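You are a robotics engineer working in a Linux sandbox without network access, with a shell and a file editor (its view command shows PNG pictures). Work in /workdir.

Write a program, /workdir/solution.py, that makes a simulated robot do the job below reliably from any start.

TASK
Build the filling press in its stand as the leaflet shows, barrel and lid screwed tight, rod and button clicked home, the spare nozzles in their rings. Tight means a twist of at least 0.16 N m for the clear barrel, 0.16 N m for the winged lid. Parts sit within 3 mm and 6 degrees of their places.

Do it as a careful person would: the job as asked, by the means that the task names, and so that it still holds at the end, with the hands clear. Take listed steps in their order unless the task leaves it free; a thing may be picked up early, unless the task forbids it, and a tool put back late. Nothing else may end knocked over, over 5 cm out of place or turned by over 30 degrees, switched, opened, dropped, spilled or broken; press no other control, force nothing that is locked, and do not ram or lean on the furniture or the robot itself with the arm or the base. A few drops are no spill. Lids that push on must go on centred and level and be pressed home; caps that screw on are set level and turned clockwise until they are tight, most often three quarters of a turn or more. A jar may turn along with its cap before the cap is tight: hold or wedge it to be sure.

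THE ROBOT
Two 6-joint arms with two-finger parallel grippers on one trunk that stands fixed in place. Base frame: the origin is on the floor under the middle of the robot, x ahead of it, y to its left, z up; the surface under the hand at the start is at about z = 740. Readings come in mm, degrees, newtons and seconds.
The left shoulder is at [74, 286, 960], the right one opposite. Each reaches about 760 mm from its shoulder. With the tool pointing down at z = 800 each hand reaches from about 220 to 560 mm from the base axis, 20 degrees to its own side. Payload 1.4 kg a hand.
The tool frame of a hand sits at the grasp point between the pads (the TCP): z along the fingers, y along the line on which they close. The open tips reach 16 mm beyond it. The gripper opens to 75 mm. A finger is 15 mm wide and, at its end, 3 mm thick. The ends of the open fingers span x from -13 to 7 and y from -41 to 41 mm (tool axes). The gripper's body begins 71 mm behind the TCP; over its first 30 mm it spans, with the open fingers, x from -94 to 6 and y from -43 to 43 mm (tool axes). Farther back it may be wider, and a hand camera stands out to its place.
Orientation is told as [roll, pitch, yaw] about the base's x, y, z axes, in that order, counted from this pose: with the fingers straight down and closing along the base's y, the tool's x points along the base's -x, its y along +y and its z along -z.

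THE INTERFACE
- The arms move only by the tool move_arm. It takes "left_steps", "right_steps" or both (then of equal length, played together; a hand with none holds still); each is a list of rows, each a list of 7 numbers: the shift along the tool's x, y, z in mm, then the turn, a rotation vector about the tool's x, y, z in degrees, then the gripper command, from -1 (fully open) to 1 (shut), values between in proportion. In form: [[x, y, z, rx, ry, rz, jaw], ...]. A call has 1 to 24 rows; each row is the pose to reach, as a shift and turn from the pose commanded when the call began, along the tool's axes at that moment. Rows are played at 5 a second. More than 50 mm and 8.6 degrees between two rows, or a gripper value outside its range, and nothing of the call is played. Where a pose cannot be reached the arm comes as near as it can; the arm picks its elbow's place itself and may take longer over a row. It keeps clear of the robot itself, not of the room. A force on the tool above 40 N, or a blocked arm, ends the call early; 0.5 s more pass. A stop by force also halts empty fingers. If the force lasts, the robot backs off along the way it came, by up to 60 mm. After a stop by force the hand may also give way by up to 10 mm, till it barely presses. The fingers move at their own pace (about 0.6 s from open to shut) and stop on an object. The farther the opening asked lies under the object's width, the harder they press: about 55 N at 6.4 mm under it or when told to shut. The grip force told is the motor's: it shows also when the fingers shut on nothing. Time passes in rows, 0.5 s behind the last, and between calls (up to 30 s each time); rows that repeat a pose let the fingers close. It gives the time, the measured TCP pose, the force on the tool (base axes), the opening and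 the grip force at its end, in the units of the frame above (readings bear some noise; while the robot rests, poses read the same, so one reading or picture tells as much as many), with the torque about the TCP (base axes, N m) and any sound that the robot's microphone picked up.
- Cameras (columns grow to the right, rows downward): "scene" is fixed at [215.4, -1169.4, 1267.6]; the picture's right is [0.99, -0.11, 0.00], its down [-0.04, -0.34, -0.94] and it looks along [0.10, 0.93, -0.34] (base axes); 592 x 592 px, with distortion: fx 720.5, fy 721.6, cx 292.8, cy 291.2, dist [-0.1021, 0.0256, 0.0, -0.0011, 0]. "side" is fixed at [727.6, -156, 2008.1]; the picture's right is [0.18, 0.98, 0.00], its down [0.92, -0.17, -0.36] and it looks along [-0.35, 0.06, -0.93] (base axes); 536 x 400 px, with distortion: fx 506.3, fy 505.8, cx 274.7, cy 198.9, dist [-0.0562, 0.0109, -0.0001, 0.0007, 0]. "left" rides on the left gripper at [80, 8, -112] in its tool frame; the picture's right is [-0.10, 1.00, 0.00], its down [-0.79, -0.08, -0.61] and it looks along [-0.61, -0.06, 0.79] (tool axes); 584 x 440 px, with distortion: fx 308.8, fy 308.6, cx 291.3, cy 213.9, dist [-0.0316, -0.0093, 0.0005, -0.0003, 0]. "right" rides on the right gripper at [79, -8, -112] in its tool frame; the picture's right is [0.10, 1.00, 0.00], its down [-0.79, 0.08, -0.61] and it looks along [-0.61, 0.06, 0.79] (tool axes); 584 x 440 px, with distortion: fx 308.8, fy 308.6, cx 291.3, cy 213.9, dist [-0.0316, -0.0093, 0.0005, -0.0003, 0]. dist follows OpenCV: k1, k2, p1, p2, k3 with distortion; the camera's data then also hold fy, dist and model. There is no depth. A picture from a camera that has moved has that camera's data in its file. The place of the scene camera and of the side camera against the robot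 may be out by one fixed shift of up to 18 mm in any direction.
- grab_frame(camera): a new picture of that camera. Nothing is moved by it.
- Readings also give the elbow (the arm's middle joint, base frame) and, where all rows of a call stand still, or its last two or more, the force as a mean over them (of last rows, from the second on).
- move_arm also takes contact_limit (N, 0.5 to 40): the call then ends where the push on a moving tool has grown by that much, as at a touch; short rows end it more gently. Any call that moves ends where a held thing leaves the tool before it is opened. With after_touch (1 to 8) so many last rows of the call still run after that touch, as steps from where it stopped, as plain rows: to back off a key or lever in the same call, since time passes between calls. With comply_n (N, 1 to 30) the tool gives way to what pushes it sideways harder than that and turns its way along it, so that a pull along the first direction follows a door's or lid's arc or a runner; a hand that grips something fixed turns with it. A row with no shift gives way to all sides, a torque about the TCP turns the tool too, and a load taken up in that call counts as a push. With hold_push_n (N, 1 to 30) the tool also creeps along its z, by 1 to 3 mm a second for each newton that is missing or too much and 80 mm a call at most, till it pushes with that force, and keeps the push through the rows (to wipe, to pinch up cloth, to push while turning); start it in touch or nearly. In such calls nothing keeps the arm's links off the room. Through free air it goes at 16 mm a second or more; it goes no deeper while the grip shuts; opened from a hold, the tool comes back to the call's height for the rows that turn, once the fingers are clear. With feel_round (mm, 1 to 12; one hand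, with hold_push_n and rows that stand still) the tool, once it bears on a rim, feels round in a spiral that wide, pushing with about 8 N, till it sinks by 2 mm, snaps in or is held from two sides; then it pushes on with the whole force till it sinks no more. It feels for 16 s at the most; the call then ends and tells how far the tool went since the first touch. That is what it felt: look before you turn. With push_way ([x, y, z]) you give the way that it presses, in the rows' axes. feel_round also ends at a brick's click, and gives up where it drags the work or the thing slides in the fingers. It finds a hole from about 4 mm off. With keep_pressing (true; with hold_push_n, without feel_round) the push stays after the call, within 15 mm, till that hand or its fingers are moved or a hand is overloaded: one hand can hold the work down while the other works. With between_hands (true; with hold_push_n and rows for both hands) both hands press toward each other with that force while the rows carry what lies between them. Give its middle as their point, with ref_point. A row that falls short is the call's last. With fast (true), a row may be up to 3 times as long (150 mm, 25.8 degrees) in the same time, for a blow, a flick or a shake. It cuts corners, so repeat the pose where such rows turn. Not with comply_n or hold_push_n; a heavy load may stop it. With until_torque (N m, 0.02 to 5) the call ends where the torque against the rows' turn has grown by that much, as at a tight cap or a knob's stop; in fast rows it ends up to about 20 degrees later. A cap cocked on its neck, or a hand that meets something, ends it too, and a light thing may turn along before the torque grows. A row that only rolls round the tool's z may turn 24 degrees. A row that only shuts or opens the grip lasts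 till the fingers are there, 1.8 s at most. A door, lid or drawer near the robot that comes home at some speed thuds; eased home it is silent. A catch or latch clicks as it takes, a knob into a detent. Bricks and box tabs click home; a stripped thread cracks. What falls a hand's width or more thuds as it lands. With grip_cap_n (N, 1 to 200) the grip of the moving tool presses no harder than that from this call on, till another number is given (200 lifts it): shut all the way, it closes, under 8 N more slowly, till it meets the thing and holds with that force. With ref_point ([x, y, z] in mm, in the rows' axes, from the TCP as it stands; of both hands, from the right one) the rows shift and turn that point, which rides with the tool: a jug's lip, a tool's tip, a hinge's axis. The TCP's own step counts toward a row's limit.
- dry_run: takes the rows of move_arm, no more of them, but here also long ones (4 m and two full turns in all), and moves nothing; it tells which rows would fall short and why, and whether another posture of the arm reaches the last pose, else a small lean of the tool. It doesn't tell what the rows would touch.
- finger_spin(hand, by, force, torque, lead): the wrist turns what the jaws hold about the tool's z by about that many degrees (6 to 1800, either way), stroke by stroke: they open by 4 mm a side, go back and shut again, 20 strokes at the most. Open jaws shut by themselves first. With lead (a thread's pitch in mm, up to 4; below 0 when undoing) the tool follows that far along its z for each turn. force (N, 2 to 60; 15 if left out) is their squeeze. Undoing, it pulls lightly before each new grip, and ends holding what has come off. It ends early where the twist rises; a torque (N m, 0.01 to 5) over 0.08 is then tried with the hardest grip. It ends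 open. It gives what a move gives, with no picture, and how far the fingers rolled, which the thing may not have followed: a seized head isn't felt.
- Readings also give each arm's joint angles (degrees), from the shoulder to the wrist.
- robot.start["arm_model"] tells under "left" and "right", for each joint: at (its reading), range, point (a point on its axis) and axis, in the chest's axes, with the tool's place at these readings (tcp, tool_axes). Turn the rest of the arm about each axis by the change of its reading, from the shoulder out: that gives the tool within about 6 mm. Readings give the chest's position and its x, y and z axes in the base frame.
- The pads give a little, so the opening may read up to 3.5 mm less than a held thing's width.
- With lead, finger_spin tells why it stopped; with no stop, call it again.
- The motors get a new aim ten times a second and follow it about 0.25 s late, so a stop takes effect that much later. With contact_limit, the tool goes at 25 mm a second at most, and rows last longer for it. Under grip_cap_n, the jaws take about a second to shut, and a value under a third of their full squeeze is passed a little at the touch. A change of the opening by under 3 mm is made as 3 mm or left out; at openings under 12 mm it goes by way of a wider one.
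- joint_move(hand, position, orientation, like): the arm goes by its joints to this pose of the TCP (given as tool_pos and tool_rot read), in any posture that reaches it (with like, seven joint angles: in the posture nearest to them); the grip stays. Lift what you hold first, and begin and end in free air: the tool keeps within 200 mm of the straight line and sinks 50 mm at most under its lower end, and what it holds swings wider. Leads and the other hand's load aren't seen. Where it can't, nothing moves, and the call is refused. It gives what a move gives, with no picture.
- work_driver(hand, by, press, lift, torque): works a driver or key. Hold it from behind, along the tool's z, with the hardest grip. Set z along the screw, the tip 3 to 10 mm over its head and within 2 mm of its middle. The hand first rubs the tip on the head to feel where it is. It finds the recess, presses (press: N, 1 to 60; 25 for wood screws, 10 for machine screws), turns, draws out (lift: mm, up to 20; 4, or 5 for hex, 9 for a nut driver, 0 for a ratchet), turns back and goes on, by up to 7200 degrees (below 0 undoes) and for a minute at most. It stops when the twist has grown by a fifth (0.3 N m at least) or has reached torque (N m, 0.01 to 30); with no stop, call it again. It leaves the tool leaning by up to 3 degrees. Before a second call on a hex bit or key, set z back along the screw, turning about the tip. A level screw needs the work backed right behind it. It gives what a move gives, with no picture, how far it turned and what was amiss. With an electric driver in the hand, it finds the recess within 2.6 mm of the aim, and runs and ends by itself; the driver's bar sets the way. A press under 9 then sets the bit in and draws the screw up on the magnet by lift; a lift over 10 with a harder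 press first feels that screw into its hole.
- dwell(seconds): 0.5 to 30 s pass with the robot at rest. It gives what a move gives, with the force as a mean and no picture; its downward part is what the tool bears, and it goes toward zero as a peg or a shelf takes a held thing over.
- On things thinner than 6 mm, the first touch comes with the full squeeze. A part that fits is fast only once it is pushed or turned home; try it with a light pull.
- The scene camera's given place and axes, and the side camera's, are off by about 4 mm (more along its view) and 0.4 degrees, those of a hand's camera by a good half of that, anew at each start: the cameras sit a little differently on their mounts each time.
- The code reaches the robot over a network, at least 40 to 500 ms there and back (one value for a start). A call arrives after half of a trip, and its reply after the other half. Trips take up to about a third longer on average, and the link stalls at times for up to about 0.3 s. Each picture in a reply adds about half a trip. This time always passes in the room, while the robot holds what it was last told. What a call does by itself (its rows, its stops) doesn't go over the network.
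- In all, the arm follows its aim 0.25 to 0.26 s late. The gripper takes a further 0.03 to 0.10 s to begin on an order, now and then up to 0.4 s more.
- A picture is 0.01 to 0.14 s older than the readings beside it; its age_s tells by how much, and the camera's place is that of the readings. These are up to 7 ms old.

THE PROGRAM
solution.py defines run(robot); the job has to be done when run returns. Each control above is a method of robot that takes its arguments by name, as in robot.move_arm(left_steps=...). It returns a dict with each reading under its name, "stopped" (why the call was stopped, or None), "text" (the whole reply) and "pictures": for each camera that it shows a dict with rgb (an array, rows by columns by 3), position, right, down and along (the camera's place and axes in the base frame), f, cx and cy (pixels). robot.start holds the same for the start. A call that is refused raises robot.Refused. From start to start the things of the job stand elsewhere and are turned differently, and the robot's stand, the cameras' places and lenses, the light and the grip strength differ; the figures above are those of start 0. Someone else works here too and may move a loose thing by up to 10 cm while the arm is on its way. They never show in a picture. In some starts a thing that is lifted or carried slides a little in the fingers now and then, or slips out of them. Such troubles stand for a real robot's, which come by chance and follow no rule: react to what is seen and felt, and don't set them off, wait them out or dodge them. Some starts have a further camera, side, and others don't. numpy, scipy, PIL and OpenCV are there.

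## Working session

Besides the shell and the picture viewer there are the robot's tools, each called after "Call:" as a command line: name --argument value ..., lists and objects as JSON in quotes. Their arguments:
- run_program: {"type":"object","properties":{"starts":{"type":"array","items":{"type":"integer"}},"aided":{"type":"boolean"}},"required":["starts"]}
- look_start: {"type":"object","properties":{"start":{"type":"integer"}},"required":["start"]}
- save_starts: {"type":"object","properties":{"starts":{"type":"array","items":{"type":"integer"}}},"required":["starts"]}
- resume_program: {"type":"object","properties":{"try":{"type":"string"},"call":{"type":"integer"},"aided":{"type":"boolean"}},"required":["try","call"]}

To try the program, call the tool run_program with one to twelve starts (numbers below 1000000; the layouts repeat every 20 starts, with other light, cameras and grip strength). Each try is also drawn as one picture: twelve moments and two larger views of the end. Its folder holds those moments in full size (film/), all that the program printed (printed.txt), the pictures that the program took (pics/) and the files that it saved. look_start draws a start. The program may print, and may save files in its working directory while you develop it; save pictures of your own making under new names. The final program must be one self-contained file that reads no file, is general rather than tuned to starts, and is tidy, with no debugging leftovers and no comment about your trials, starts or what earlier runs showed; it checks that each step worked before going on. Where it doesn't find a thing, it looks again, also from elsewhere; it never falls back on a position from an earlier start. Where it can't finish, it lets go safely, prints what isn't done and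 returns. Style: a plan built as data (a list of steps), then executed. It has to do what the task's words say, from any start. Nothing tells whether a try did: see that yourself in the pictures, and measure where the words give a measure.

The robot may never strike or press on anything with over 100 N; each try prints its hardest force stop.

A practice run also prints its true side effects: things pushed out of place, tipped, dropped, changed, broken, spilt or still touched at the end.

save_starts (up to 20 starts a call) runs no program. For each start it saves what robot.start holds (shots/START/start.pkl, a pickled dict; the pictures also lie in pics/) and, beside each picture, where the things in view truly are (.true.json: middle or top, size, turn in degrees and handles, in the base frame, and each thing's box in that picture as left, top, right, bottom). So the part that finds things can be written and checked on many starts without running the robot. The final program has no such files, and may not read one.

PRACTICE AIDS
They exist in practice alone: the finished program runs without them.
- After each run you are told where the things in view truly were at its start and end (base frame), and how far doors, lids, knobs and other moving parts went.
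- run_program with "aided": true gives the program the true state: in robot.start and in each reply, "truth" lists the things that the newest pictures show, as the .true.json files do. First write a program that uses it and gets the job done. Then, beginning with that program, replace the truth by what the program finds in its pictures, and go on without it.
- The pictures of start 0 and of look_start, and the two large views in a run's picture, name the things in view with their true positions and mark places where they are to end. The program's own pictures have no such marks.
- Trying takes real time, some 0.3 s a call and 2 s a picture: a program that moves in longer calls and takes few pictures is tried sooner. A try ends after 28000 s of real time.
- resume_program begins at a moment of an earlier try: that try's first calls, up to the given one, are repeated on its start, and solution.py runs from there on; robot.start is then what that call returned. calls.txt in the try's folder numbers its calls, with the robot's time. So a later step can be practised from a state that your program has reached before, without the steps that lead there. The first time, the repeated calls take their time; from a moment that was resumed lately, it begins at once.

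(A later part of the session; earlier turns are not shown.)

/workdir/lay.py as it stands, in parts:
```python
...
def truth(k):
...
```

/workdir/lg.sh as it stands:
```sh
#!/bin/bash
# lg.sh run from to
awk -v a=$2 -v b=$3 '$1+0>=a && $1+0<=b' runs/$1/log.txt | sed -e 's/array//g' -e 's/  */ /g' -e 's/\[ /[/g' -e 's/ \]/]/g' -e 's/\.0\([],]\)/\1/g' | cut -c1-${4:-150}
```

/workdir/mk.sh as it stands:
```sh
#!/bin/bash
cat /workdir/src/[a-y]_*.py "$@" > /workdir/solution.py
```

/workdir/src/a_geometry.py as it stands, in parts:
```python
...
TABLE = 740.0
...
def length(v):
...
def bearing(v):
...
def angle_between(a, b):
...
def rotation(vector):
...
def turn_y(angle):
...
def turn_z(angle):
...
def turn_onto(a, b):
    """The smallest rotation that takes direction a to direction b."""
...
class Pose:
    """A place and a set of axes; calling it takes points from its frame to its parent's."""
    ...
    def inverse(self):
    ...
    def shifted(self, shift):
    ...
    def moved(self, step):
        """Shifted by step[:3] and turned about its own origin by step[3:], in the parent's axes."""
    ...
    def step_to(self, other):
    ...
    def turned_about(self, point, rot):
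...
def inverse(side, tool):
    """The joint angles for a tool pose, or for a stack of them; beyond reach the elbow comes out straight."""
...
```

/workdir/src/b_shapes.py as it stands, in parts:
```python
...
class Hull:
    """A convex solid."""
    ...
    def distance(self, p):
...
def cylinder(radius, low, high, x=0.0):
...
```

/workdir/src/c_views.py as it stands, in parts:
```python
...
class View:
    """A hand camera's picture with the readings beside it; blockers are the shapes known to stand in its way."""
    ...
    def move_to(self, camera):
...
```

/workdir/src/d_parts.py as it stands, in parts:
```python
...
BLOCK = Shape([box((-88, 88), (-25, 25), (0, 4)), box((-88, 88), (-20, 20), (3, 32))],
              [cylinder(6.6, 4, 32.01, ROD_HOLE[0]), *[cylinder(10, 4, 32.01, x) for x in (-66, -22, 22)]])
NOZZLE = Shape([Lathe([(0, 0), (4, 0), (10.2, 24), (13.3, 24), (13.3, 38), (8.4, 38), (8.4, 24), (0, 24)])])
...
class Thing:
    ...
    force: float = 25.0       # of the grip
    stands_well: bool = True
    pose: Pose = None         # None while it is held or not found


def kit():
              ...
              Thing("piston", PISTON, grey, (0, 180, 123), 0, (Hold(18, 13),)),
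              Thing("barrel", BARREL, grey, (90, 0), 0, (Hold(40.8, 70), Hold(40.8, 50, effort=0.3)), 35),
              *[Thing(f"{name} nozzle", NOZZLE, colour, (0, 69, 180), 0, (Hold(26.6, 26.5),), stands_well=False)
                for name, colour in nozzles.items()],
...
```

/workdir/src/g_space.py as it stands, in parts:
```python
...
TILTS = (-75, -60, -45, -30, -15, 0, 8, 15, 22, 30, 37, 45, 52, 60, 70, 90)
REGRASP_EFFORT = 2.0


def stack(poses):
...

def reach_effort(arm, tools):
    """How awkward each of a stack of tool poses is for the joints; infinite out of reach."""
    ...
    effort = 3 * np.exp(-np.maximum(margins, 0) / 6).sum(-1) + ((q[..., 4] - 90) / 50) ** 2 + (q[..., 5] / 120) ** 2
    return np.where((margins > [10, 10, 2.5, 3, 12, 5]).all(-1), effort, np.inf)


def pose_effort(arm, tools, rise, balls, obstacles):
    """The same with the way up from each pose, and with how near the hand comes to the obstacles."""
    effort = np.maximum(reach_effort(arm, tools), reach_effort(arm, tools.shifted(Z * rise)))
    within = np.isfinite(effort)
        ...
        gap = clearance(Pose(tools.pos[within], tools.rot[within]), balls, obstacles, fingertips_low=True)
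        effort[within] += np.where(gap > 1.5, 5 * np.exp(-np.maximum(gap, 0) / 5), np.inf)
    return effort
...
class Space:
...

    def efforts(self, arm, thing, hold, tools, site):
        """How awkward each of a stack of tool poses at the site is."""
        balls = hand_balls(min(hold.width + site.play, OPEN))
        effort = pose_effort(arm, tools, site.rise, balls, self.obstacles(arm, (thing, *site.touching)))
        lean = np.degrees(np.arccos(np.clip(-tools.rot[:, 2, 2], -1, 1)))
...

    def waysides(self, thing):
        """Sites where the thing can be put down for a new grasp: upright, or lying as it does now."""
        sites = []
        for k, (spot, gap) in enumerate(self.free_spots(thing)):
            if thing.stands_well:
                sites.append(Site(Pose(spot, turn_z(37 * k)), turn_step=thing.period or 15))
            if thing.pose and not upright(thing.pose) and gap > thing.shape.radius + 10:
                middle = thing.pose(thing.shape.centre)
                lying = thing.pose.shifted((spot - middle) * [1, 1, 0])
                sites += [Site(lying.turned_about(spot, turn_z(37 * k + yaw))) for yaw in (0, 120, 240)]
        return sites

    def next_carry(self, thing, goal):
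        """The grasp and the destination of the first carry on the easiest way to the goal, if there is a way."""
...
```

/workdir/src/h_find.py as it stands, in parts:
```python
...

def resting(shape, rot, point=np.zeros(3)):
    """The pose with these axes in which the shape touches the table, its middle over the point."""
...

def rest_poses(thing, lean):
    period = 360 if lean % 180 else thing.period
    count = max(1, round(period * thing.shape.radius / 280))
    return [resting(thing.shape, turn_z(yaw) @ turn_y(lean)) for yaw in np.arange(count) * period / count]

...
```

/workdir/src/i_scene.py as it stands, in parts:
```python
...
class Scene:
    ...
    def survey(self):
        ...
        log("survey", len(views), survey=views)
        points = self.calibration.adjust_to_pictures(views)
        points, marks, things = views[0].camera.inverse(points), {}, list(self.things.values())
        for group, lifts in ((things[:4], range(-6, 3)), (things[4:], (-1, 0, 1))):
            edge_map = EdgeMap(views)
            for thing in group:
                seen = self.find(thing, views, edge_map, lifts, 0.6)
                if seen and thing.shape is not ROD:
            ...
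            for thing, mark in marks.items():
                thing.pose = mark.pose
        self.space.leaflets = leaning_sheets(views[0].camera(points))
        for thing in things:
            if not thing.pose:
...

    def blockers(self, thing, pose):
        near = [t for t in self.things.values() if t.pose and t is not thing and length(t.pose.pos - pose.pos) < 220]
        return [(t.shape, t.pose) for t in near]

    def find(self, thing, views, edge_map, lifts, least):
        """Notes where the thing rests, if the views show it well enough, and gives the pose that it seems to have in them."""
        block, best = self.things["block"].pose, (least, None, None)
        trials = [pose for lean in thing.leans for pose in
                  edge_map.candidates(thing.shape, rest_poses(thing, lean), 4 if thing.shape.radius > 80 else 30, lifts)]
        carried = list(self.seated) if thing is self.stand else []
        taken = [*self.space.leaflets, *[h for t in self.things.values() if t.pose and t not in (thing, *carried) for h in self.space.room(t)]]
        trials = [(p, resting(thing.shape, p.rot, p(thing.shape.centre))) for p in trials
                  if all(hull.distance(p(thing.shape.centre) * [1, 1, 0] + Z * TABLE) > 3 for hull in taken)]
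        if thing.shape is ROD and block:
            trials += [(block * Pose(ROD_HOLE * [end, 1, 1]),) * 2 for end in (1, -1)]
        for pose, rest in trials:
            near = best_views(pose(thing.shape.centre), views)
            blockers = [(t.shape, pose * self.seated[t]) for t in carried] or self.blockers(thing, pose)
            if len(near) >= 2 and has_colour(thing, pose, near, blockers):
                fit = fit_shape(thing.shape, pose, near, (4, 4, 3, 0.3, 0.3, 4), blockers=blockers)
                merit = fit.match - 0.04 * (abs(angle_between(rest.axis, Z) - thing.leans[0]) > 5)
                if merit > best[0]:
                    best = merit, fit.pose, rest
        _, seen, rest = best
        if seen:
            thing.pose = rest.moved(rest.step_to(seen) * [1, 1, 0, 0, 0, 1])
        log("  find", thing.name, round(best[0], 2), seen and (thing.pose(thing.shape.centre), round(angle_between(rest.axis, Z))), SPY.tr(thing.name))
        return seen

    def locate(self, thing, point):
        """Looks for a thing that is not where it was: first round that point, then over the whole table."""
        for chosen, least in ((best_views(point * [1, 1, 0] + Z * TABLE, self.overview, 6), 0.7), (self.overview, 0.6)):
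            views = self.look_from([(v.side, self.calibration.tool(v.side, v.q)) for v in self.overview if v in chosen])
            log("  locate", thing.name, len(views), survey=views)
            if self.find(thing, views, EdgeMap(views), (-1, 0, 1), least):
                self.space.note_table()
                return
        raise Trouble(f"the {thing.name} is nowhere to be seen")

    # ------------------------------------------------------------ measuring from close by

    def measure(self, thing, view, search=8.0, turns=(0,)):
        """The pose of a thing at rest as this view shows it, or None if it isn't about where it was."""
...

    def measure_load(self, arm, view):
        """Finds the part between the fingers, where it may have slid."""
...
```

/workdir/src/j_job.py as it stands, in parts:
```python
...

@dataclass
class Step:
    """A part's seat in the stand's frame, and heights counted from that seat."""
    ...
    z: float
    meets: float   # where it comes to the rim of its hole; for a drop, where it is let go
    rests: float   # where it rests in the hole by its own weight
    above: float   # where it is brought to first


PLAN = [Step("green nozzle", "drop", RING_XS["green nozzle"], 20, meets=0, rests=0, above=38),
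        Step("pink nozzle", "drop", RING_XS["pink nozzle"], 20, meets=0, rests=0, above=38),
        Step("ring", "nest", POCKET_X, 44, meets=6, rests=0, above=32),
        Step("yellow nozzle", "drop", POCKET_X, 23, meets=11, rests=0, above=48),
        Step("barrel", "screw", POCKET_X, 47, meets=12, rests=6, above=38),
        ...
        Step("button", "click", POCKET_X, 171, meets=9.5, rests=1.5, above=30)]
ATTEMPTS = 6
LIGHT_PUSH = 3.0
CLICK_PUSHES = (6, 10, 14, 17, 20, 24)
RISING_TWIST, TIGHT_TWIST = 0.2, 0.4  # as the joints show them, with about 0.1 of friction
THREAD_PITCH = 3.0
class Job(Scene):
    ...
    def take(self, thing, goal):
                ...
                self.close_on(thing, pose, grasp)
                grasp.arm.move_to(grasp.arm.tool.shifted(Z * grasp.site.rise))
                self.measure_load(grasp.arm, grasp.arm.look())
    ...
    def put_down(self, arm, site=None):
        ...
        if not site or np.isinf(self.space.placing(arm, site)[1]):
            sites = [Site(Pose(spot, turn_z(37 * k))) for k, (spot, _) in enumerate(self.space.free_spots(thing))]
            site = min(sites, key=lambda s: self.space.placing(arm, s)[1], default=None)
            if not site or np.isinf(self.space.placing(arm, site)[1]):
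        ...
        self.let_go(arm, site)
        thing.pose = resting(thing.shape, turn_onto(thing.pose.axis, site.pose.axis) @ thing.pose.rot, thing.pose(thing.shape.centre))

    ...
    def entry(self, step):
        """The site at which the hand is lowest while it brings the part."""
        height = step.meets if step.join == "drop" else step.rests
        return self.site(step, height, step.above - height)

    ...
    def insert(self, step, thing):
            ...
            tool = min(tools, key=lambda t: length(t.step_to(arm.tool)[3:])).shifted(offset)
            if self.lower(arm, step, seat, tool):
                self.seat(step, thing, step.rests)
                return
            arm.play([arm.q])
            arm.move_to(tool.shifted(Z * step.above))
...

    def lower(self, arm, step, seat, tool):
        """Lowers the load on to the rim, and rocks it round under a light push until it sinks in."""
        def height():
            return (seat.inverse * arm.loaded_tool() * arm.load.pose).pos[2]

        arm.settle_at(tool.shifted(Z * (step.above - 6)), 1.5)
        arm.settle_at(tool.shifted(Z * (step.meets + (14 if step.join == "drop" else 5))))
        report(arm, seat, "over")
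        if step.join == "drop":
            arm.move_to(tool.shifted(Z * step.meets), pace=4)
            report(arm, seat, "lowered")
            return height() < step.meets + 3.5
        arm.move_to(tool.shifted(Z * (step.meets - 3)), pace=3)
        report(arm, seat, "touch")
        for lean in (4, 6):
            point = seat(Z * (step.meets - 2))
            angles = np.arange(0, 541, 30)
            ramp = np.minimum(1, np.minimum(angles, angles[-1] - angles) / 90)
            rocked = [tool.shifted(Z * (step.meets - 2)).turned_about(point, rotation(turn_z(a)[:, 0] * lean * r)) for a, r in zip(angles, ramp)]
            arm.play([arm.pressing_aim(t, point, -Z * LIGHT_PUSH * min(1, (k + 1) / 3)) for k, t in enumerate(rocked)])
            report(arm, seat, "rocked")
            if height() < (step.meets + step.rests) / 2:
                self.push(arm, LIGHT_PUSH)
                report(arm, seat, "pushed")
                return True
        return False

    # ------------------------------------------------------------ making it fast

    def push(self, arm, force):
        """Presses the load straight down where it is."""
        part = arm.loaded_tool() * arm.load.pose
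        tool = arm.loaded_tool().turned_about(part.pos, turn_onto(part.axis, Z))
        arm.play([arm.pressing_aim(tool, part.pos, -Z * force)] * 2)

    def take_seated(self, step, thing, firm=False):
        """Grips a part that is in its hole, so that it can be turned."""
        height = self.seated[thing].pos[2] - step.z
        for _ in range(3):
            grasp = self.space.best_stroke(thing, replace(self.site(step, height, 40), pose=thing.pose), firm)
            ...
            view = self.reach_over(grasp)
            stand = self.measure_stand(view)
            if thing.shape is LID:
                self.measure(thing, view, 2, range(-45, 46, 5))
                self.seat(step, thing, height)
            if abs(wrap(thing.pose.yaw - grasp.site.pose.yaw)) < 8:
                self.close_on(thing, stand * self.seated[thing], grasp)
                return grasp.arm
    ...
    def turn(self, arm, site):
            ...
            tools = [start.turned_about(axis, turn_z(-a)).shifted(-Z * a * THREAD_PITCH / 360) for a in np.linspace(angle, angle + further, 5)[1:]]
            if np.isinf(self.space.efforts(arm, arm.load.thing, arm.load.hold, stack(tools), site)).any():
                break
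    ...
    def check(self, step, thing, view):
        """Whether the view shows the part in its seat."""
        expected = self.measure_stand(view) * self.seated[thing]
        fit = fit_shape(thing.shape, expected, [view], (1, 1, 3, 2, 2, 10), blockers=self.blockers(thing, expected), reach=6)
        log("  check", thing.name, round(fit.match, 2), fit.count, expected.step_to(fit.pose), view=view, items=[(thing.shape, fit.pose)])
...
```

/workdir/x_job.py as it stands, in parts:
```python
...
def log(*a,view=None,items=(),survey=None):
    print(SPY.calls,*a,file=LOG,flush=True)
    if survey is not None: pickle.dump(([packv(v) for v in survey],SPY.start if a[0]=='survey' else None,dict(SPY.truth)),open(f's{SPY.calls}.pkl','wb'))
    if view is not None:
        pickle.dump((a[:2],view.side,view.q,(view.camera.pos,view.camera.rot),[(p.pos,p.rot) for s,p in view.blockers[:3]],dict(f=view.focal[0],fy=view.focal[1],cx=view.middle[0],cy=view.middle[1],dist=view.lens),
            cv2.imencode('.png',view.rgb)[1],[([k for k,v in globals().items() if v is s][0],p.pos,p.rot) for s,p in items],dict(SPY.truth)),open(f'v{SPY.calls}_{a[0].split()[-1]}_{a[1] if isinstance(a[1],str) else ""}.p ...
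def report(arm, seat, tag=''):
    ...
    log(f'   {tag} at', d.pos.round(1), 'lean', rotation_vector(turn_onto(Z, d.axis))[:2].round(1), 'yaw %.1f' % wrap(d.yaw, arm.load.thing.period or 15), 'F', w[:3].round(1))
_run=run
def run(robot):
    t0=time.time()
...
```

View /workdir/v/s.png

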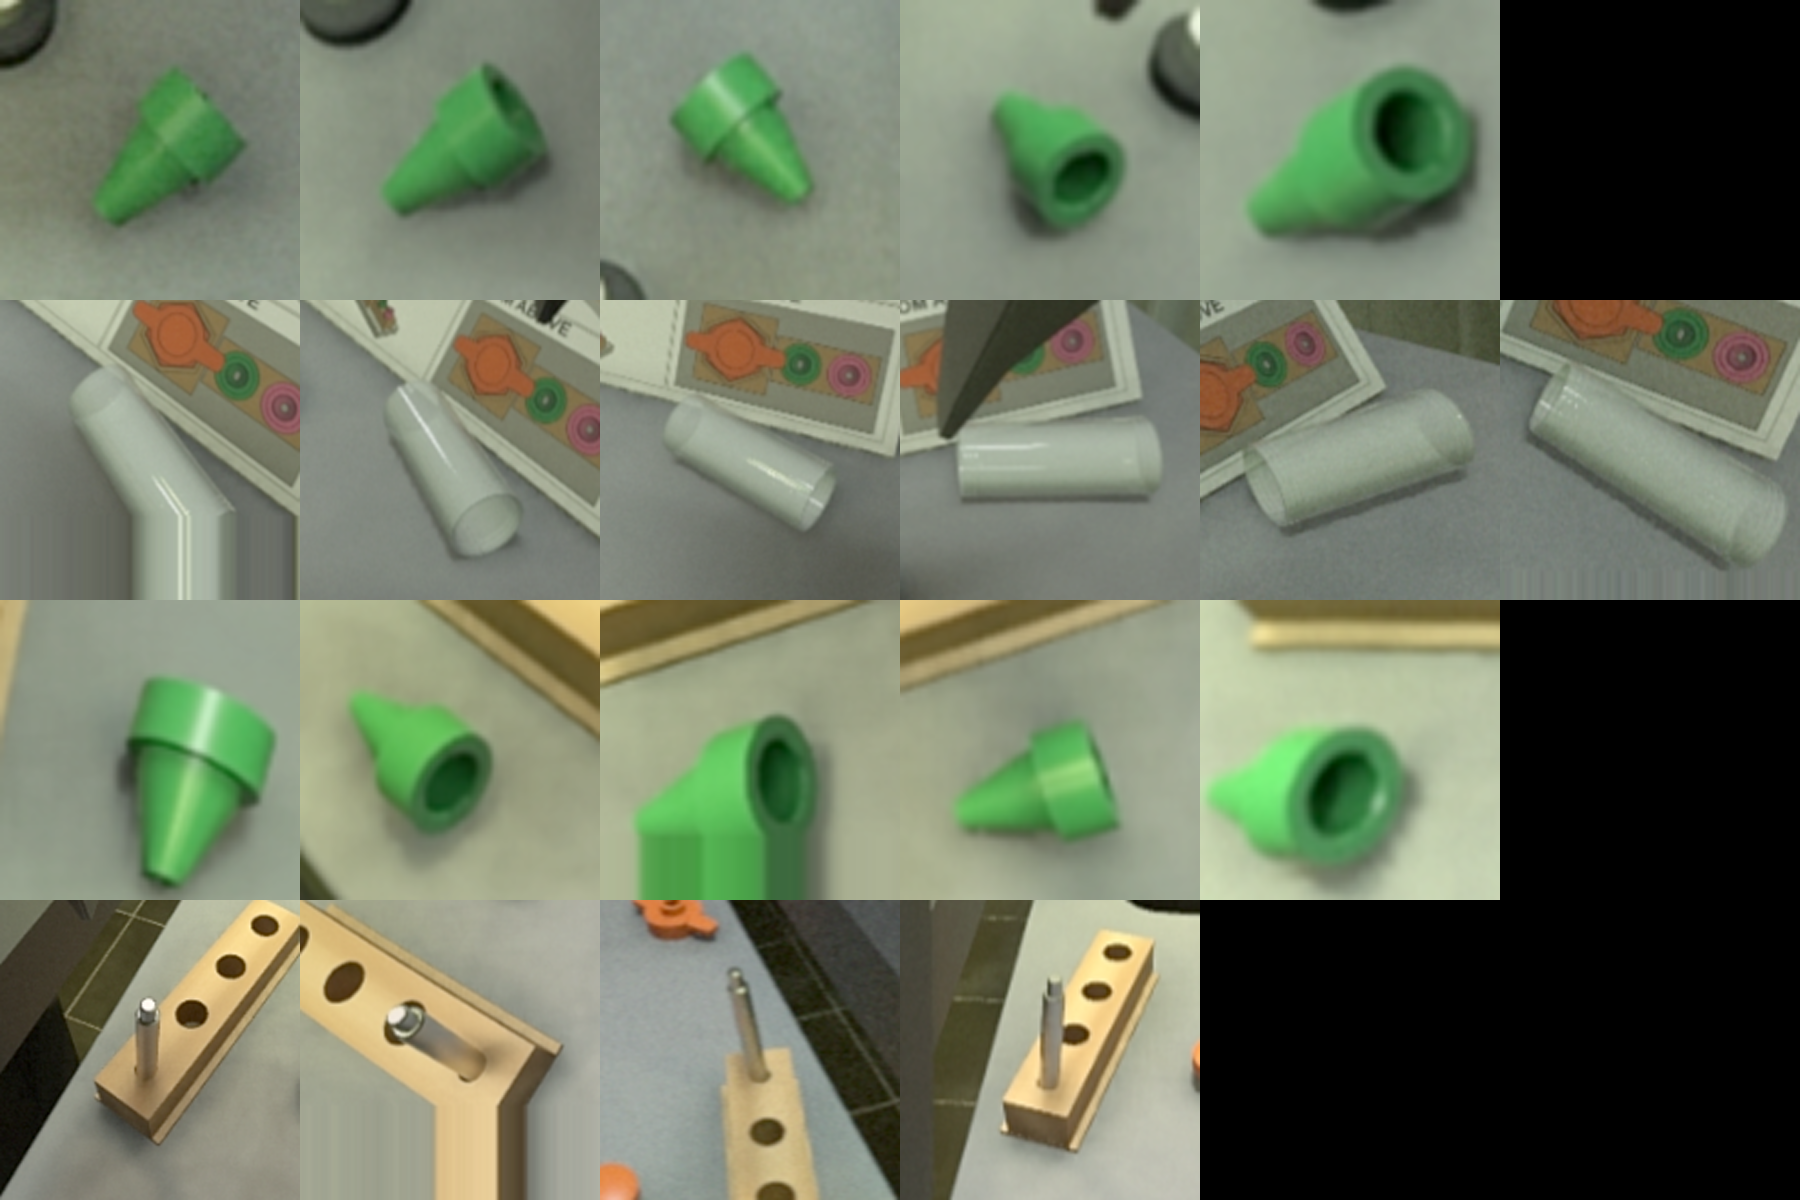

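```bash
cd /workdir && python3 - <<'EOF'
def edit(p,*pairs):
    s=open(p).read()
    for a,b in pairs:
        assert a in s,(p,a[:60]); s=s.replace(a,b)
    open(p,'w').write(s)
s=open('src/b_shapes.py').read().rstrip('\n')+'''


class Group:
    """Shapes that are fixed to one another, as pairs of shape and pose; none of them outweighs the others in a fit."""
    MOST_EDGES = 400

    def __init__(self, members):
        self.members = members

    def visible_edges(self, pose, eye, blockers=()):
        rows = []
        for shape, place in self.members:
            others = [(s, pose * p) for s, p in self.members if p is not place]
            edges = shape.visible_edges(pose * place, eye, [*blockers, *others])
            edges = edges[::len(edges) // self.MOST_EDGES + 1]
            rows.append(np.c_[place(edges[:, :3]), edges[:, 3:] @ place.rot.T])
        return np.concatenate(rows)


'''
open('src/b_shapes.py','w').write(s)
open('ed.py','w').write('''def edit(p,*pairs):
    p='/workdir/'+p; s=open(p).read()
    for a,b in pairs:
        assert a in s,(p,a[:60]); s=s.replace(a,b)
    open(p,'w').write(s)
def between(p,a,b,new):
    p='/workdir/'+p; s=open(p).read(); i=s.index(a); j=s.index(b,i) if b else len(s); open(p,'w').write(s[:i]+new+s[j:])
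''')
from ed import between
edit('src/d_parts.py',("cylinder(6.6, 4, 32.01, ROD_HOLE[0])","cylinder(7.3, 4, 32.01, ROD_HOLE[0])"))
# resting() moves next to the planner
between('src/h_find.py','def resting(','def rest_poses','')
edit('src/h_find.py',("[resting(thing.shape, turn_z(yaw) @ turn_y(lean)) for","[resting(thing.shape, yaw, lean) for"))
edit('src/g_space.py',('''@dataclass
class Load:''','''def resting(shape, yaw, lean, point=np.zeros(3)):
    """The pose in which the shape touches the table, its middle over the point and its axis leaning toward the yaw."""
    rot = turn_z(yaw) @ turn_y(lean)
    return Pose([*(point - rot @ shape.centre)[:2], TABLE - (shape.corners @ rot[2]).min()], rot)


def settled(thing, pose):
    """The nearest pose in which the thing rests on the table."""
    lean = min(thing.leans, key=lambda lean: abs(angle_between(pose.axis, Z) - lean))
    yaw = bearing(pose.axis) if lean % 180 else pose.yaw + lean
    return resting(thing.shape, yaw, lean, pose(thing.shape.centre))


@dataclass
class Load:'''),
("def reach_effort(arm, tools):","def reach_effort(arm, tools, spare):"),
("(margins > [10, 10, 2.5, 3, 12, 5]).all(-1)","(margins > JOINT_RESERVE + spare * JOINT_SPARE).all(-1)"),
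("REGRASP_EFFORT = 2.0\n","REGRASP_EFFORT = 2.0\nJOINT_RESERVE, JOINT_SPARE = np.array([8, 8, 2, 1.5, 9, 3]), np.array([2, 2, 8, 2, 3, 2])\n"),
("def pose_effort(arm, tools, rise, balls, obstacles):","def pose_effort(arm, tools, rise, balls, obstacles, spare):"),
("np.maximum(reach_effort(arm, tools), reach_effort(arm, tools.shifted(Z * rise)))","np.maximum(reach_effort(arm, tools, spare), reach_effort(arm, tools.shifted(Z * rise), spare))"),
("np.where(gap > 1.5, ","np.where(gap > 2.0 * spare, "),
("def efforts(self, arm, thing, hold, tools, site):\n        \"\"\"How awkward each of a stack of tool poses at the site is.\"\"\"","def efforts(self, arm, thing, hold, tools, site, spare=True):\n        \"\"\"How awkward each of a stack of tool poses at the site is; spare leaves room for what a closer look may change.\"\"\""),
("self.obstacles(arm, (thing, *site.touching)))","self.obstacles(arm, (thing, *site.touching)), spare)"),
("arm.load.hold, stack(tools), site)","arm.load.hold, stack(tools), site, spare=False)"),
)
between('src/g_space.py','    def waysides','    def next_carry','''    def waysides(self, thing):
        """Sites where the thing can be put down for a new grasp, upright or lying."""
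        sites = []
        for k, (spot, gap) in enumerate(self.free_spots(thing)):
            if thing.stands_well:
                sites.append(Site(resting(thing.shape, 37 * k, 0, spot), turn_step=thing.period or 15))
            if thing.lies_well and gap > thing.shape.radius + 10:
                lean = next(lean for lean in thing.leans if lean % 180)
                sites += [Site(resting(thing.shape, 37 * k + yaw, lean, spot)) for yaw in (0, 120, 240)]
        return sites

''')
edit('src/d_parts.py',("    stands_well: bool = True\n","    stands_well: bool = True\n    lies_well: bool = False\n"),
("Hold(40.8, 50, effort=0.3)), 35)","Hold(40.8, 50, effort=0.3)), 35, lies_well=True)"),
("stands_well=False)","stands_well=False, lies_well=True)"))
between('src/i_scene.py','    def blockers(','    def locate(','''    def blockers(self, thing, pose):
        """The things that may hide parts of this one."""
        own = (thing, *self.seated) if thing is self.stand else (thing,)
        return [(t.shape, t.pose) for t in self.things.values() if t.pose and t not in own and length(t.pose.pos - pose.pos) < 260]

    def outer_shape(self, thing, without=None):
        """The stand is seen together with the parts that are in it."""
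        if thing is not self.stand:
            return thing.shape
        return Group([(STAND, Pose())] + [(t.shape, seat) for t, seat in self.seated.items() if t.pose and t is not without])

    def trial_poses(self, thing, edge_map, lifts):
        """Free places on the table where the thing seems to be, and for the rod the ways it can stand in the block."""
        count, block = 4 if thing.shape.radius > 80 else 25, self.things["block"].pose
        trials = [pose for lean in thing.leans for pose in edge_map.candidates(thing.shape, rest_poses(thing, lean), count, lifts)]
        others = [t for t in self.things.values() if t.pose and t is not thing and t not in self.seated]
        taken = self.space.leaflets + [hull for t in others for hull in self.space.room(t)]
        trials = [(pose, True) for pose in trials if all(hull.distance(pose(thing.shape.centre) * [1, 1, 0] + Z * TABLE) > 3 for hull in taken)]
        if thing.shape is ROD and block:
            leans = [np.eye(3)] + [rotation(turn_z(a)[:, 0] * 6) for a in range(0, 360, 45)]
            trials += [(block * Pose(ROD_HOLE * [end, 1, 1] + Z * 14, lean) * Pose(-Z * 14), False) for end in (1, -1) for lean in leans]
        return trials

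    def agreement(self, thing, pose, views, lean_leeway=0.3):
        """How well the views show the thing at about this pose, and the pose that fits them best."""
        shape, near, blockers = self.outer_shape(thing), best_views(pose(thing.shape.centre), views, 8), self.blockers(thing, pose)
        if len(near) < 2 or not has_colour(thing, pose, near, blockers):
            return 0.0, pose
        fit = fit_shape(shape, pose, near, (4, 4, 3, lean_leeway, lean_leeway, 4), blockers=blockers)
        if fit.match < 0.4:
            return fit.match, fit.pose
        singles = [fit_shape(shape, fit.pose, [view], (1, 1, 1, 0.2, 0.2, 1), blockers=blockers, reach=3) for view in near]
        return sum(f.match * f.count for f in singles) / max(sum(f.count for f in singles), 1), fit.pose

    def find(self, thing, views, edge_map, lifts, least):
        """Notes where the thing rests, if the views show it well enough, and gives the pose that it seems to have in them."""
        best, seen, all_ = least, None, []
        for pose, on_table in self.trial_poses(thing, edge_map, lifts):
            match, pose = self.agreement(thing, pose, views, 0.3 if on_table else 3)
            match -= 0.04 * (on_table and abs(angle_between(pose.axis, Z) - thing.leans[0]) > 5)
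            all_.append(match)
            if match > best:
                best, seen, found = match, pose, settled(thing, pose) if on_table else pose
        if seen:
            thing.pose = found
        log("  find", thing.name, np.sort(all_)[::-1][:3], seen and (thing.pose(thing.shape.centre), round(angle_between(seen.axis, Z))), SPY.tr(thing.name))
        return seen

''')
edit('src/i_scene.py',("self.overview, 6), 0.7), (self.overview, 0.6))","self.overview, 6), 0.72), (self.overview, 0.65))"),("lifts, 0.6)","lifts, 0.65)"))
between('src/i_scene.py','    def measure(self','    def measure_load','''    def measure(self, thing, view, search=8.0, turns=(0,), without=None):
        """The pose of a thing at rest as this view shows it, or None if it isn't about where it was."""
        shape, middle = self.outer_shape(thing, without), thing.pose(thing.shape.centre)
        blockers = self.blockers(thing, thing.pose) + ([(without.shape, without.pose)] if without else [])
        poses = [thing.pose.turned_about(middle, turn_z(turn)) for turn in turns]
        pose = best_placing(shape, poses, [view], grid(search, 1), blockers)[0]
        fit = fit_shape(shape, pose, [view], (3, 3, 0.7, 0.15, 0.15, 3), blockers=blockers, reach=3)
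        log("  measure", thing.name, round(fit.match, 2), fit.count, thing.pose.step_to(fit.pose), view=view, items=[(shape, fit.pose)])
        if fit.match < 0.55 or fit.count < 40:
            return None
        thing.pose = thing.pose.moved(thing.pose.step_to(fit.pose) * [1, 1, 0, 0, 0, 1])
        return fit.pose

    def measure_stand(self, view, without=None):
        pose = self.measure(self.stand, view, 4, without=without) or self.measure(self.stand, view, 12, range(-12, 13, 2), without)
        if not pose:
            self.locate(self.stand, self.stand.pose.pos)
        for thing, seat in self.seated.items():
            thing.pose = thing.pose and self.stand.pose * seat
        if not pose:
            raise Trouble("the stand was not seen where it had been")
        return pose

''')
edit('src/j_job.py',("POCKET_X, 23, meets=11, rests=0, above=48","POCKET_X, 23, meets=17, rests=0, above=50"),
("thing.pose = resting(thing.shape, turn_onto(thing.pose.axis, site.pose.axis) @ thing.pose.rot, thing.pose(thing.shape.centre))","thing.pose = settled(thing, thing.pose)"),
("""            sites = [Site(Pose(spot, turn_z(37 * k))) for k, (spot, _) in enumerate(self.space.free_spots(thing))]
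            site = min(sites, key""","""            site = min(self.space.waysides(thing), key"""),
("grasp.arm.move_to(grasp.arm.tool.shifted(Z * grasp.site.rise))","grasp.arm.move_to(grasp.arm.tool.shifted((pose.axis if upright(pose) else Z) * grasp.site.rise))"),
("""            stand = self.measure_stand(view)
            if thing.shape is LID:
                self.measure(thing, view, 2, range(-45, 46, 5))
                self.seat(step, thing, height)
""","""            if thing.shape is LID:
                self.measure(thing, view, 5, range(-45, 46, 5))
                self.seat(step, thing, height)
            stand = self.measure_stand(view)
"""),
("arm.load.hold, stack(tools), site)).any()","arm.load.hold, stack(tools), site, spare=False)).any()"),
("expected = self.measure_stand(view) * self.seated[thing]\n        fit = fit_shape(thing.shape, expected, [view], (1, 1, 3, 2, 2, 10), blockers=self.blockers(thing, expected), reach=6)",
 "expected = self.measure_stand(view) * self.seated[thing]\n        fit = fit_shape(thing.shape, expected, [view], (1, 1, 1, 1, 1, 10), blockers=self.blockers(thing, expected), reach=4)"),
)
edit('x_job.py',("""[([k for k,v in globals().items() if v is s][0],p.pos,p.rot) for s,p in items]""","""[([k for k,v in globals().items() if v is s][0],p.pos,p.rot) for g,gp in items for s,p in ([(m,gp*mp) for m,mp in g.members] if isinstance(g,Group) else [(g,gp)])]"""),
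("    if survey is not None:","    snapshot()\n    if survey is not None:"),
("_run=run\n",'''JOB=None
_init=Job.__init__
def _i(self,robot):
    global JOB; _init(self,robot); JOB=self
Job.__init__=_i
def pp(p): return p and (p.pos,p.rot)
def snapshot():
    j=JOB
    if j is None or j.space.known_table is None: return
    pickle.dump(dict(values=j.calibration.values,mounts={s:pp(m) for s,m in j.calibration.mounts.items()},poses={n:pp(t.pose) for n,t in j.things.items()},seated={t.name:pp(p) for t,p in j.seated.items()},
        arms={s:(a.aim,a.opening,a.load and (a.load.thing.name,a.load.thing.holds.index(a.load.hold),pp(a.load.pose))) for s,a in j.arms.items()},leaflets=[h.corners for h in j.space.leaflets],table=j.space.known_table.corners[j.space.known_table.hull.vertices],truth=SPY.truth),open(f'st{SPY.calls}.pkl','wb'))
_run=run
'''))
EOF
cat > x_resume.py <<'EOF'
import glob,os
def restore(robot,run,call,rebuild=False):
    """Job as it was in runs/<run> after that call"""
    d='/workdir/runs/'+run; V,start,T=pickle.load(open(sorted(glob.glob(d+'/s[0-9]*.pkl'),key=lambda f:int(os.path.basename(f)[1:-4]))[0] if not os.path.exists(d+'/origin') else open(d+'/origin').read(),'rb'))
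    open('origin','w').write(open(d+'/origin').read() if os.path.exists(d+'/origin') else sorted(glob.glob(d+'/s[0-9]*.pkl'),key=lambda f:int(os.path.basename(f)[1:-4]))[0])
    V=[View(dict(pic,rgb=cv2.imdecode(png,1)),side,q,Pose(*cam),[(s,Pose(*p)) for s,p in zip([PALM,FINGERS[-1],FINGERS[1]],bl)]) for side,q,cam,bl,pic,png in V]
    spy=Spy(robot); now=spy.start; spy.start=start; j=Job(spy); spy.calls=call; spy.truth.update(T)
    for a in j.arms.values():
        if f'{a.side}_tool_pos' in now: a.note(now)
    P=lambda p:p and Pose(*p)
    if rebuild:
        lf,ta=j.look_from,Arm.take_aim; j.look_from=lambda places:V; Arm.take_aim=lambda s:None; j.survey(); del j.look_from; Arm.take_aim=ta
        for a in j.arms.values(): a.aim=a.q
        return j
    S=pickle.load(open(f'{d}/st{call}.pkl','rb')); j.calibration.values=S['values']; j.overview=V; j.calibration.update(V); spy.truth.update(S['truth'])
    for n,p in S['poses'].items(): j.things[n].pose=P(p)
    j.seated.update({j.things[n]:P(p) for n,p in S['seated'].items()})
    for s,(aim,op,load) in S['arms'].items():
        a=j.arms[s]; a.aim,a.opening=aim,op
        if f'{s}_tool_pos' not in now: a.note(robot.dwell(seconds=0.5)); spy.calls+=1
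        if load: t=j.things[load[0]]; a.load=Load(t,t.holds[load[1]],P(load[2]))
    j.space.leaflets=[Hull(c) for c in S['leaflets']]; j.space.known_table=Hull(S['table']); j.space.note_table()
    return j
def go_on(j,part,upto='button'):
    names=[s.part for s in PLAN]
    try:
        for step in PLAN[names.index(part):names.index(upto)+1]:
            log('=====',step.part); j.carry_out(step); log('truth',SPY.tr(step.part))
        j.stand_clear(); print('done',SPY.calls)
    except Exception as e: log(traceback.format_exc()); print('FAILED',repr(e),SPY.calls)
EOF
cat > x_e1.py <<'EOF'
def run(robot):
    j=restore(robot,'021_start5',541,rebuild=True)
    for step in PLAN[:7]: j.seat(step,j.things[step.part],0)
    a=j.arms['left']; a.opening=24; a.take_aim(); j.space.note_table()
    go_on(j,'lid')
EOF
./mk.sh x_job.py x_resume.py x_e1.py; python3 -c "import solution"; grep -n '^54[01] ' runs/021_start5/calls.txt; head -5 runs/021_start5/calls.txt
```

```text
540:540 851.2 s dwell
541:541 851.4 s grab_frame
1 1.4 s joint_move
2 3.2 s joint_move
3 5.5 s move_arm
4 6.6 s dwell
5 6.8 s grab_frame
```

Call:
resume_program --try "021_start5" --call 540 --aided true

```text
start 5: the program ran to its end; ended at 1877 s after 577 calls; force stops 0; side effects: none; picture: runs/022_start5/film.png
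truly, at the start (base frame, mm): press stand middle [577.0, -15.0, 765.0], turned -90.0 degrees; nozzle ring middle [472.0, 74.0, 747.0], turned 149.0 degrees; pink nozzle middle [608.0, 182.0, 759.0], turned 43.0 degrees; yellow nozzle middle [517.0, 266.0, 759.0], turned 42.0 degrees; green nozzle middle [313.0, 134.0, 759.0], turned 20.0 degrees; piston middle [502.0, -185.0, 751.0], turned 2.0 degrees; clear barrel middle [363.0, 4.0, 760.0], turned -10.0 degrees; plunger rod middle [393.0, 89.0, 798.0], turned -82.0 degrees; winged lid middle [385.0, -105.0, 751.0], turned -174.0 degrees; thumb button middle [673.0, -97.0, 752.0], turned -4.0 degrees; drying block middle [383.0, 154.0, 756.0], turned -82.0 degrees; green felt pen middle [447.0, 414.0, 758.0], turned -90.0 degrees; crank handle middle [347.0, 460.0, 756.0], turned -90.0 degrees; pen rest middle [447.0, 409.0, 749.0], turned -90.0 degrees; thumb nut middle [522.0, 420.0, 747.0], turned -90.0 degrees; rubber chuck middle [347.0, 525.0, 750.0], turned -90.0 degrees
truly, at the end (base frame, mm): press stand middle [577.0, -15.0, 765.0], turned -90.0 degrees; nozzle ring middle [577.0, 25.0, 791.0], turned 148.0 degrees; pink nozzle middle [576.0, -77.0, 779.0], turned 0.0 degrees; yellow nozzle middle [577.0, 25.0, 782.0], turned -13.0 degrees; green nozzle middle [576.0, -34.0, 779.0], turned 76.0 degrees; piston middle [576.0, 25.0, 812.0], turned 11.0 degrees; clear barrel middle [577.0, 25.0, 837.0], turned -123.0 degrees; plunger rod middle [576.0, 25.0, 867.0], turned -80.0 degrees; winged lid middle [576.0, 25.0, 888.0], turned 160.0 degrees; thumb button middle [673.0, -97.0, 752.0], turned -4.0 degrees; crank handle middle [347.0, 460.0, 756.0], turned -90.0 degrees; rubber chuck middle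 [347.0, 525.0, 750.0], turned -90.0 degrees; green felt pen middle [447.0, 414.0, 758.0], turned -90.0 degrees; small wheel middle [427.0, 525.0, 754.0], turned -90.0 degrees; pen rest middle [447.0, 409.0, 749.0], turned -90.0 degrees; drive wheel middle [402.0, 620.0, 753.0], turned -90.0 degrees
lid: the stand was not seen where it had been
lid: the stand was not seen where it had been
lid: the stand was not seen where it had been
lid: the stand was not seen where it had been
lid: the stand was not seen where it had been
lid: the stand was not seen where it had been
FAILED Trouble('the lid could not be fitted') 1118
```

```bash
cd /workdir; ./lg.sh 022_start5 541 690; python3 showv.py 022_start5 c 554_measure 555_measure 556_measure 567_measure_l 568_measure_l 569_measure_l 570_measure_l 569_measure_s 570_measure_s 568_measure_s
```

```text
541 survey 24
541 find stand [0.79 0. 0.] (([572.33, -17.44, 763.5]), 1) ([577, -15, 765], [740, 790], -90, 0)
541 find block [0.89 0.68 0.64] (([375.42, 161.55, 756.]), 1) ([383, 154, 756], [740, 772], -82, 0)
541 find ring [0.92 0.69 0.43] (([465.6 , 81.62, 747.5]), 1) ([472, 74, 747], [740, 755], 149, 0)
541 find lid [0.83 0.4 0.32] (([380.06, -98.77, 751.5]), 1) ([385, -105, 751], [740, 763], -174, 0)
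541 find button [0.92 0.66 0.63] (([670.03, -86.93, 751.5]), 0) ([673, -97, 752], [740, 765], -4, 0)
541 find piston [0.83 0.63 0.56] (([500.15, -177.63, 751.35]), 0) ([502, -185, 751], [740, 763], 2, 0)
541 find barrel [0.78 0.57 0.54] (([357.08, 10.01, 760.4]), 89) ([363, 4, 760], [740, 781], -10, 90)
541 find green nozzle [0.9 0.32 0.] (([305.76, 141.28, 759.]), 0) ([313, 134, 759], [740, 778], 20, 0)
541 find pink nozzle [0.98 0.49 0.46] (([601.27, 192.93, 759.]), 0) ([608, 182, 759], [740, 778], 43, 0)
541 find yellow nozzle [0.94 0.5 0.32] (([509.25, 276.15, 759.]), 0) ([517, 266, 759], [740, 778], 42, 0)
541 find rod [0.9 0.88 0.87] (([725.6 , 468.64, 746.1]), 90) ([393, 89, 798], [744, 852], -82, 0)
542 ===== lid
542 take lid left tilt 37 2.5 [380.98 -98.43 740.] to goal
545 measure lid 0.83 349 [-0.99 -3.13 0.99 -0.05 0.08 0.37]
550 grip [0.79 0.23 0.63 -0.06 0.06 0.11] 47.9
553 in hand 0.86 297 [-0.26 -0.56 0.2 0.33 0.62 -0.07]
556 in hand 0.86 307 [0.16 -0.15 -0.15 0.41 0.23 0.21]
556 measure stand 0.79 658 [-2.67 0.41 1.26 -0.35 0.13 -0.67]
562 over at [6.8 12.2 33.6] lean [3.8 -1.9] yaw 89.9 F [-0.5 0.3 -3.1]
563 touch at [4.5 9.2 24.3] lean [2.8 -1.4] yaw -89.8 F [0.3 -0.2 -3.3]
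564 rocked at [4.2 7.3 23.9] lean [2. -1.6] yaw 89.9 F [0.2 -0.5 -4.8]
565 rocked at [5.1 9.3 24.1] lean [2.5 -1.8] yaw 89.9 F [-0.3 -0.3 -4.6]
569 in hand 0.88 308 [0.01 0. -0.03 0.11 -0. 0.12]
569 measure stand 0.8 716 [-0.47 -1.51 1.43 -0.22 0.16 -0.44]
574 over at [6.1 13.4 32.6] lean [3.8 -1.8] yaw -89.9 F [-0.8 0.2 -2.7]
575 touch at [5.1 9.5 24.8] lean [3. -1.5] yaw -89.9 F [0.2 -0.1 -3.3]
576 rocked at [3.7 7.7 23.8] lean [2.2 -1.4] yaw -89.8 F [0.2 -0.2 -4.7]
577 rocked at [0.4 0.6 9.6] lean [-0.2 -0.2] yaw -90.0 F [0.1 -0.3 -2.9]
581 in hand 0.85 312 [-0.15 0.05 -0.36 -0.3 -1.34 0.31]
581 measure stand 0.79 669 [1.09 -0.73 1.06 -0.27 0.14 0.1]
584 over at [0.5 1.8 16.7] lean [0.2 -0.1] yaw 89.9 F [-0.2 0.3 0.5]
585 touch at [-0.5 2.1 10.9] lean [0.2 0.1] yaw -90.0 F [1. -0.5 -1.9]
586 rocked at [-1.5 -0.8 0.3] lean [-1.3 0.2] yaw 89.9 F [-0.5 -0.1 -1.6]
587 pushed at [-0.4 0.4 0.5] lean [0.1 -0.3] yaw 89.9 F [-0.3 -0.1 -2.8]
588 turned 20.0 [0.15]
591 stroke left 45 2.5
594 measure lid 0.39 309 [-5. 0.19 -0.32 0.04 0.02 5.23]
594 measure stand 0.53 467 [1.59 0.58 -0.14 -0.06 -0.02 0.26]
594 measure stand 0.39 442 [-7.29 1.11 -0.66 0.02 0.04 -0.05]
613 locate stand 6
613 find stand [0.71 0.33 0.] None ([577, -15, 765], [740, 790], -90, 0)
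687 locate stand 24
687 find stand [0.72 0. 0.] (([571.08, -16.19, 763.5]), 0) ([577, -15, 765], [740, 790], -90, 0)
687 TROUBLE the stand was not seen where it had been
```

View /workdir/v/s.png

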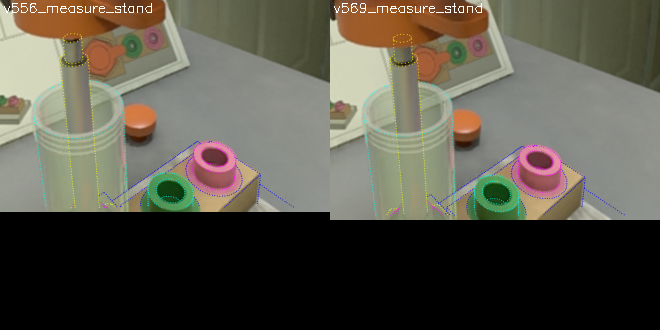

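```bash
cd /workdir && grep -h "barrel\|lid" runs/01[6789]_start0/printed.txt | cut -c1-160 | tail -22; ls runs/022_start5/st58*; python3 - <<'EOF'
from ed import *
edit('src/j_job.py',
("    meets: float   # where it comes to the rim of its hole; for a drop, where it is let go\n    rests: float   # where it rests in the hole by its own weight\n    above: float   # where it is brought to first\n",
 "    above: float   # where it is brought to first\n    rims: tuple    # where it may catch on its way down\n    rests: float   # where it comes to rest; for a drop, where it is let go\n    cap: bool = False  # whether it goes over what is there, not into it\n"),
("height = step.meets if step.join == \"drop\" else step.rests\n        return self.site(step, height, step.above - height)","return self.site(step, step.rests, step.above - step.rests)"),
("""            if self.lower(arm, step, seat, tool):
                self.seat(step, thing, step.rests)
                return
""","""            height = self.lower(arm, step, seat, tool)
            if height is not None:
                self.seat(step, thing, np.clip(height, 0, step.rests))
                return
"""))
between('src/j_job.py','PLAN = [','ATTEMPTS','''PLAN = [Step("green nozzle", "drop", RING_XS["green nozzle"], 20, above=38, rims=(), rests=1),
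        Step("pink nozzle", "drop", RING_XS["pink nozzle"], 20, above=38, rims=(), rests=1),
        Step("ring", "nest", POCKET_X, 44, above=32, rims=(6,), rests=0),
        Step("yellow nozzle", "drop", POCKET_X, 23, above=50, rims=(), rests=17),
        Step("barrel", "screw", POCKET_X, 47, above=38, rims=(12,), rests=6),
        Step("piston", "drop", POCKET_X, 61, above=106, rims=(86,), rests=77),
        Step("rod", "click", POCKET_X, 72.7, above=86, rims=(11,), rests=1.5),
        Step("lid", "screw", POCKET_X, 136, above=56, rims=(33, 23, 11), rests=6, cap=True),
        Step("button", "click", POCKET_X, 171, above=30, rims=(9.5,), rests=1.5, cap=True)]
''')
between('src/j_job.py','    def lower(','    # ------------------------------------------------------------ making it fast','''    def lower(self, arm, step, seat, tool):
        """Lowers the load past each rim; tool is the pose that has it seated. Gives the height it gets to, or None if it sticks."""
        def height():
            return (seat.inverse * arm.loaded_tool() * arm.load.pose).pos[2]

        arm.settle_at(tool.shifted(Z * (step.above - 6)), 1.5)
        for rim, below in zip(step.rims, (*step.rims[1:], step.rests)):
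            if height() > rim + 7:
                arm.settle_at(tool.shifted(Z * (rim + 5)))
            report(arm, seat, "over")
            arm.move_to(tool.shifted(Z * (rim - 5)), pace=3)
            report(arm, seat, "touch")
            for search in (*SEARCHES, None):
                if height() < rim - min(3.5, (rim - below) / 2):
                    break
                if not search:
                    return None
                self.feel(arm, tool.shifted(Z * (rim - 2)), seat(Z * (rim - 2)), step.cap, *search)
                report(arm, seat, "rocked")
            tool = tool.shifted((arm.loaded_tool().pos - tool.pos) * [1, 1, 0])
        if step.join != "drop":
            self.push(arm, LIGHT_PUSH)
        else:
            arm.settle_at(tool.shifted(Z * min(step.rests + 12, height())))
            arm.move_to(tool.shifted(Z * step.rests), pace=4)
        report(arm, seat, "down")
        return height() if height() < step.rests + 4.5 else None

    def feel(self, arm, tool, point, cap, lean, drag, radius):
        """Rocks the load round under a light push, drawing it the way that hooks its lowest edge behind the rim."""
        angles = np.arange(0, 541, 30)
        aims = []
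        for angle, share in zip(angles, np.minimum(1, np.minimum(angles, angles[-1] - angles) / 90)):
            way = turn_z(angle + (90 if cap else -90))[:, 0] * share
            rocked = tool.turned_about(point, rotation(turn_z(angle)[:, 0] * lean * share)).shifted(way * radius)
            aims.append(arm.pressing_aim(rocked, point, way * drag - Z * LIGHT_PUSH * min(1, (angle + 30) / 90)))
        arm.play(aims)

''')
edit('src/j_job.py',("LIGHT_PUSH = 3.0\n","LIGHT_PUSH = 3.0\nSEARCHES = ((3, 0.7, 0), (5, 1.2, 1.5), (3, 1.5, 4))  # lean, sideways force and radius of each round of feeling for a hole\n"),
("        self.seat(step, thing, height)\n            stand","        self.seat(step, thing, height)\n            stand"))
edit('src/i_scene.py',
("""            match -= 0.04 * (on_table and abs(angle_between(pose.axis, Z) - thing.leans[0]) > 5)
""","""            match -= 0.04 * (abs(angle_between(pose.axis, Z) - thing.leans[0]) > 5) if on_table else -0.15
"""),
("""        points = self.calibration.adjust_to_pictures(views)
        points, marks, things = views[0].camera.inverse(points), {}, list(self.things.values())
""","""        points = views[0].camera.inverse(self.calibration.adjust_to_pictures(views))
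        marks, things = {}, list(self.things.values())
"""),
("""                thing.pose = mark.pose
        self.space.leaflets = leaning_sheets(views[0].camera(points))
""","""                thing.pose = mark.pose
            self.space.leaflets = leaning_sheets(views[0].camera(points))
"""))
edit('src/i_scene.py',("""        points = views[0].camera.inverse(self.calibration.adjust_to_pictures(views))
""","""        points = self.calibration.adjust_to_pictures(views)
        points = views[0].camera.inverse(points)
"""))
EOF
cat > x_e1.py <<'EOF'
def run(robot):
    j=restore(robot,'022_start5',587)
    j.seat(PLAN[7],j.things['lid'],0.3)
    go_on(j,'lid')
EOF
cp runs/022_start5/origin /dev/null; ./mk.sh x_job.py x_resume.py x_e1.py; python3 -c "import solution"; sed -n 584,590p runs/022_start5/calls.txt
```

```text
    robot=Spy(robot); j=Job(robot); j.restore('/workdir/runs/015_start0/st_barrel.pkl')
hop lid 3.1 right tilt 30 [ 234.84 -284.82  757.99] -> [ 335.08 -297.07  757.99] relay
  pick lid right match 0.83 305 [ 3.39  0.71 -0.28  0.01  0.02  0.03]
hop lid 0.6 right tilt 8 [ 328.11 -299.99  758.33] -> [441.77 -90.39 893.33] goal
  pick lid right match 0.83 367 [ 2.68  0.17 -0.73 -0.01  0.04  0.03]
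== saved lid_over call 391
== saved lid_in call 395
== saved lid call 512
runs/022_start5/st581.pkl
runs/022_start5/st584.pkl
runs/022_start5/st585.pkl
runs/022_start5/st586.pkl
runs/022_start5/st587.pkl
runs/022_start5/st588.pkl
584 952.5 s move_arm
585 957.0 s move_arm
586 958.1 s move_arm
587 959.7 s move_arm
588 960.6 s move_arm
589 961.8 s move_arm
590 963.5 s move_arm
```

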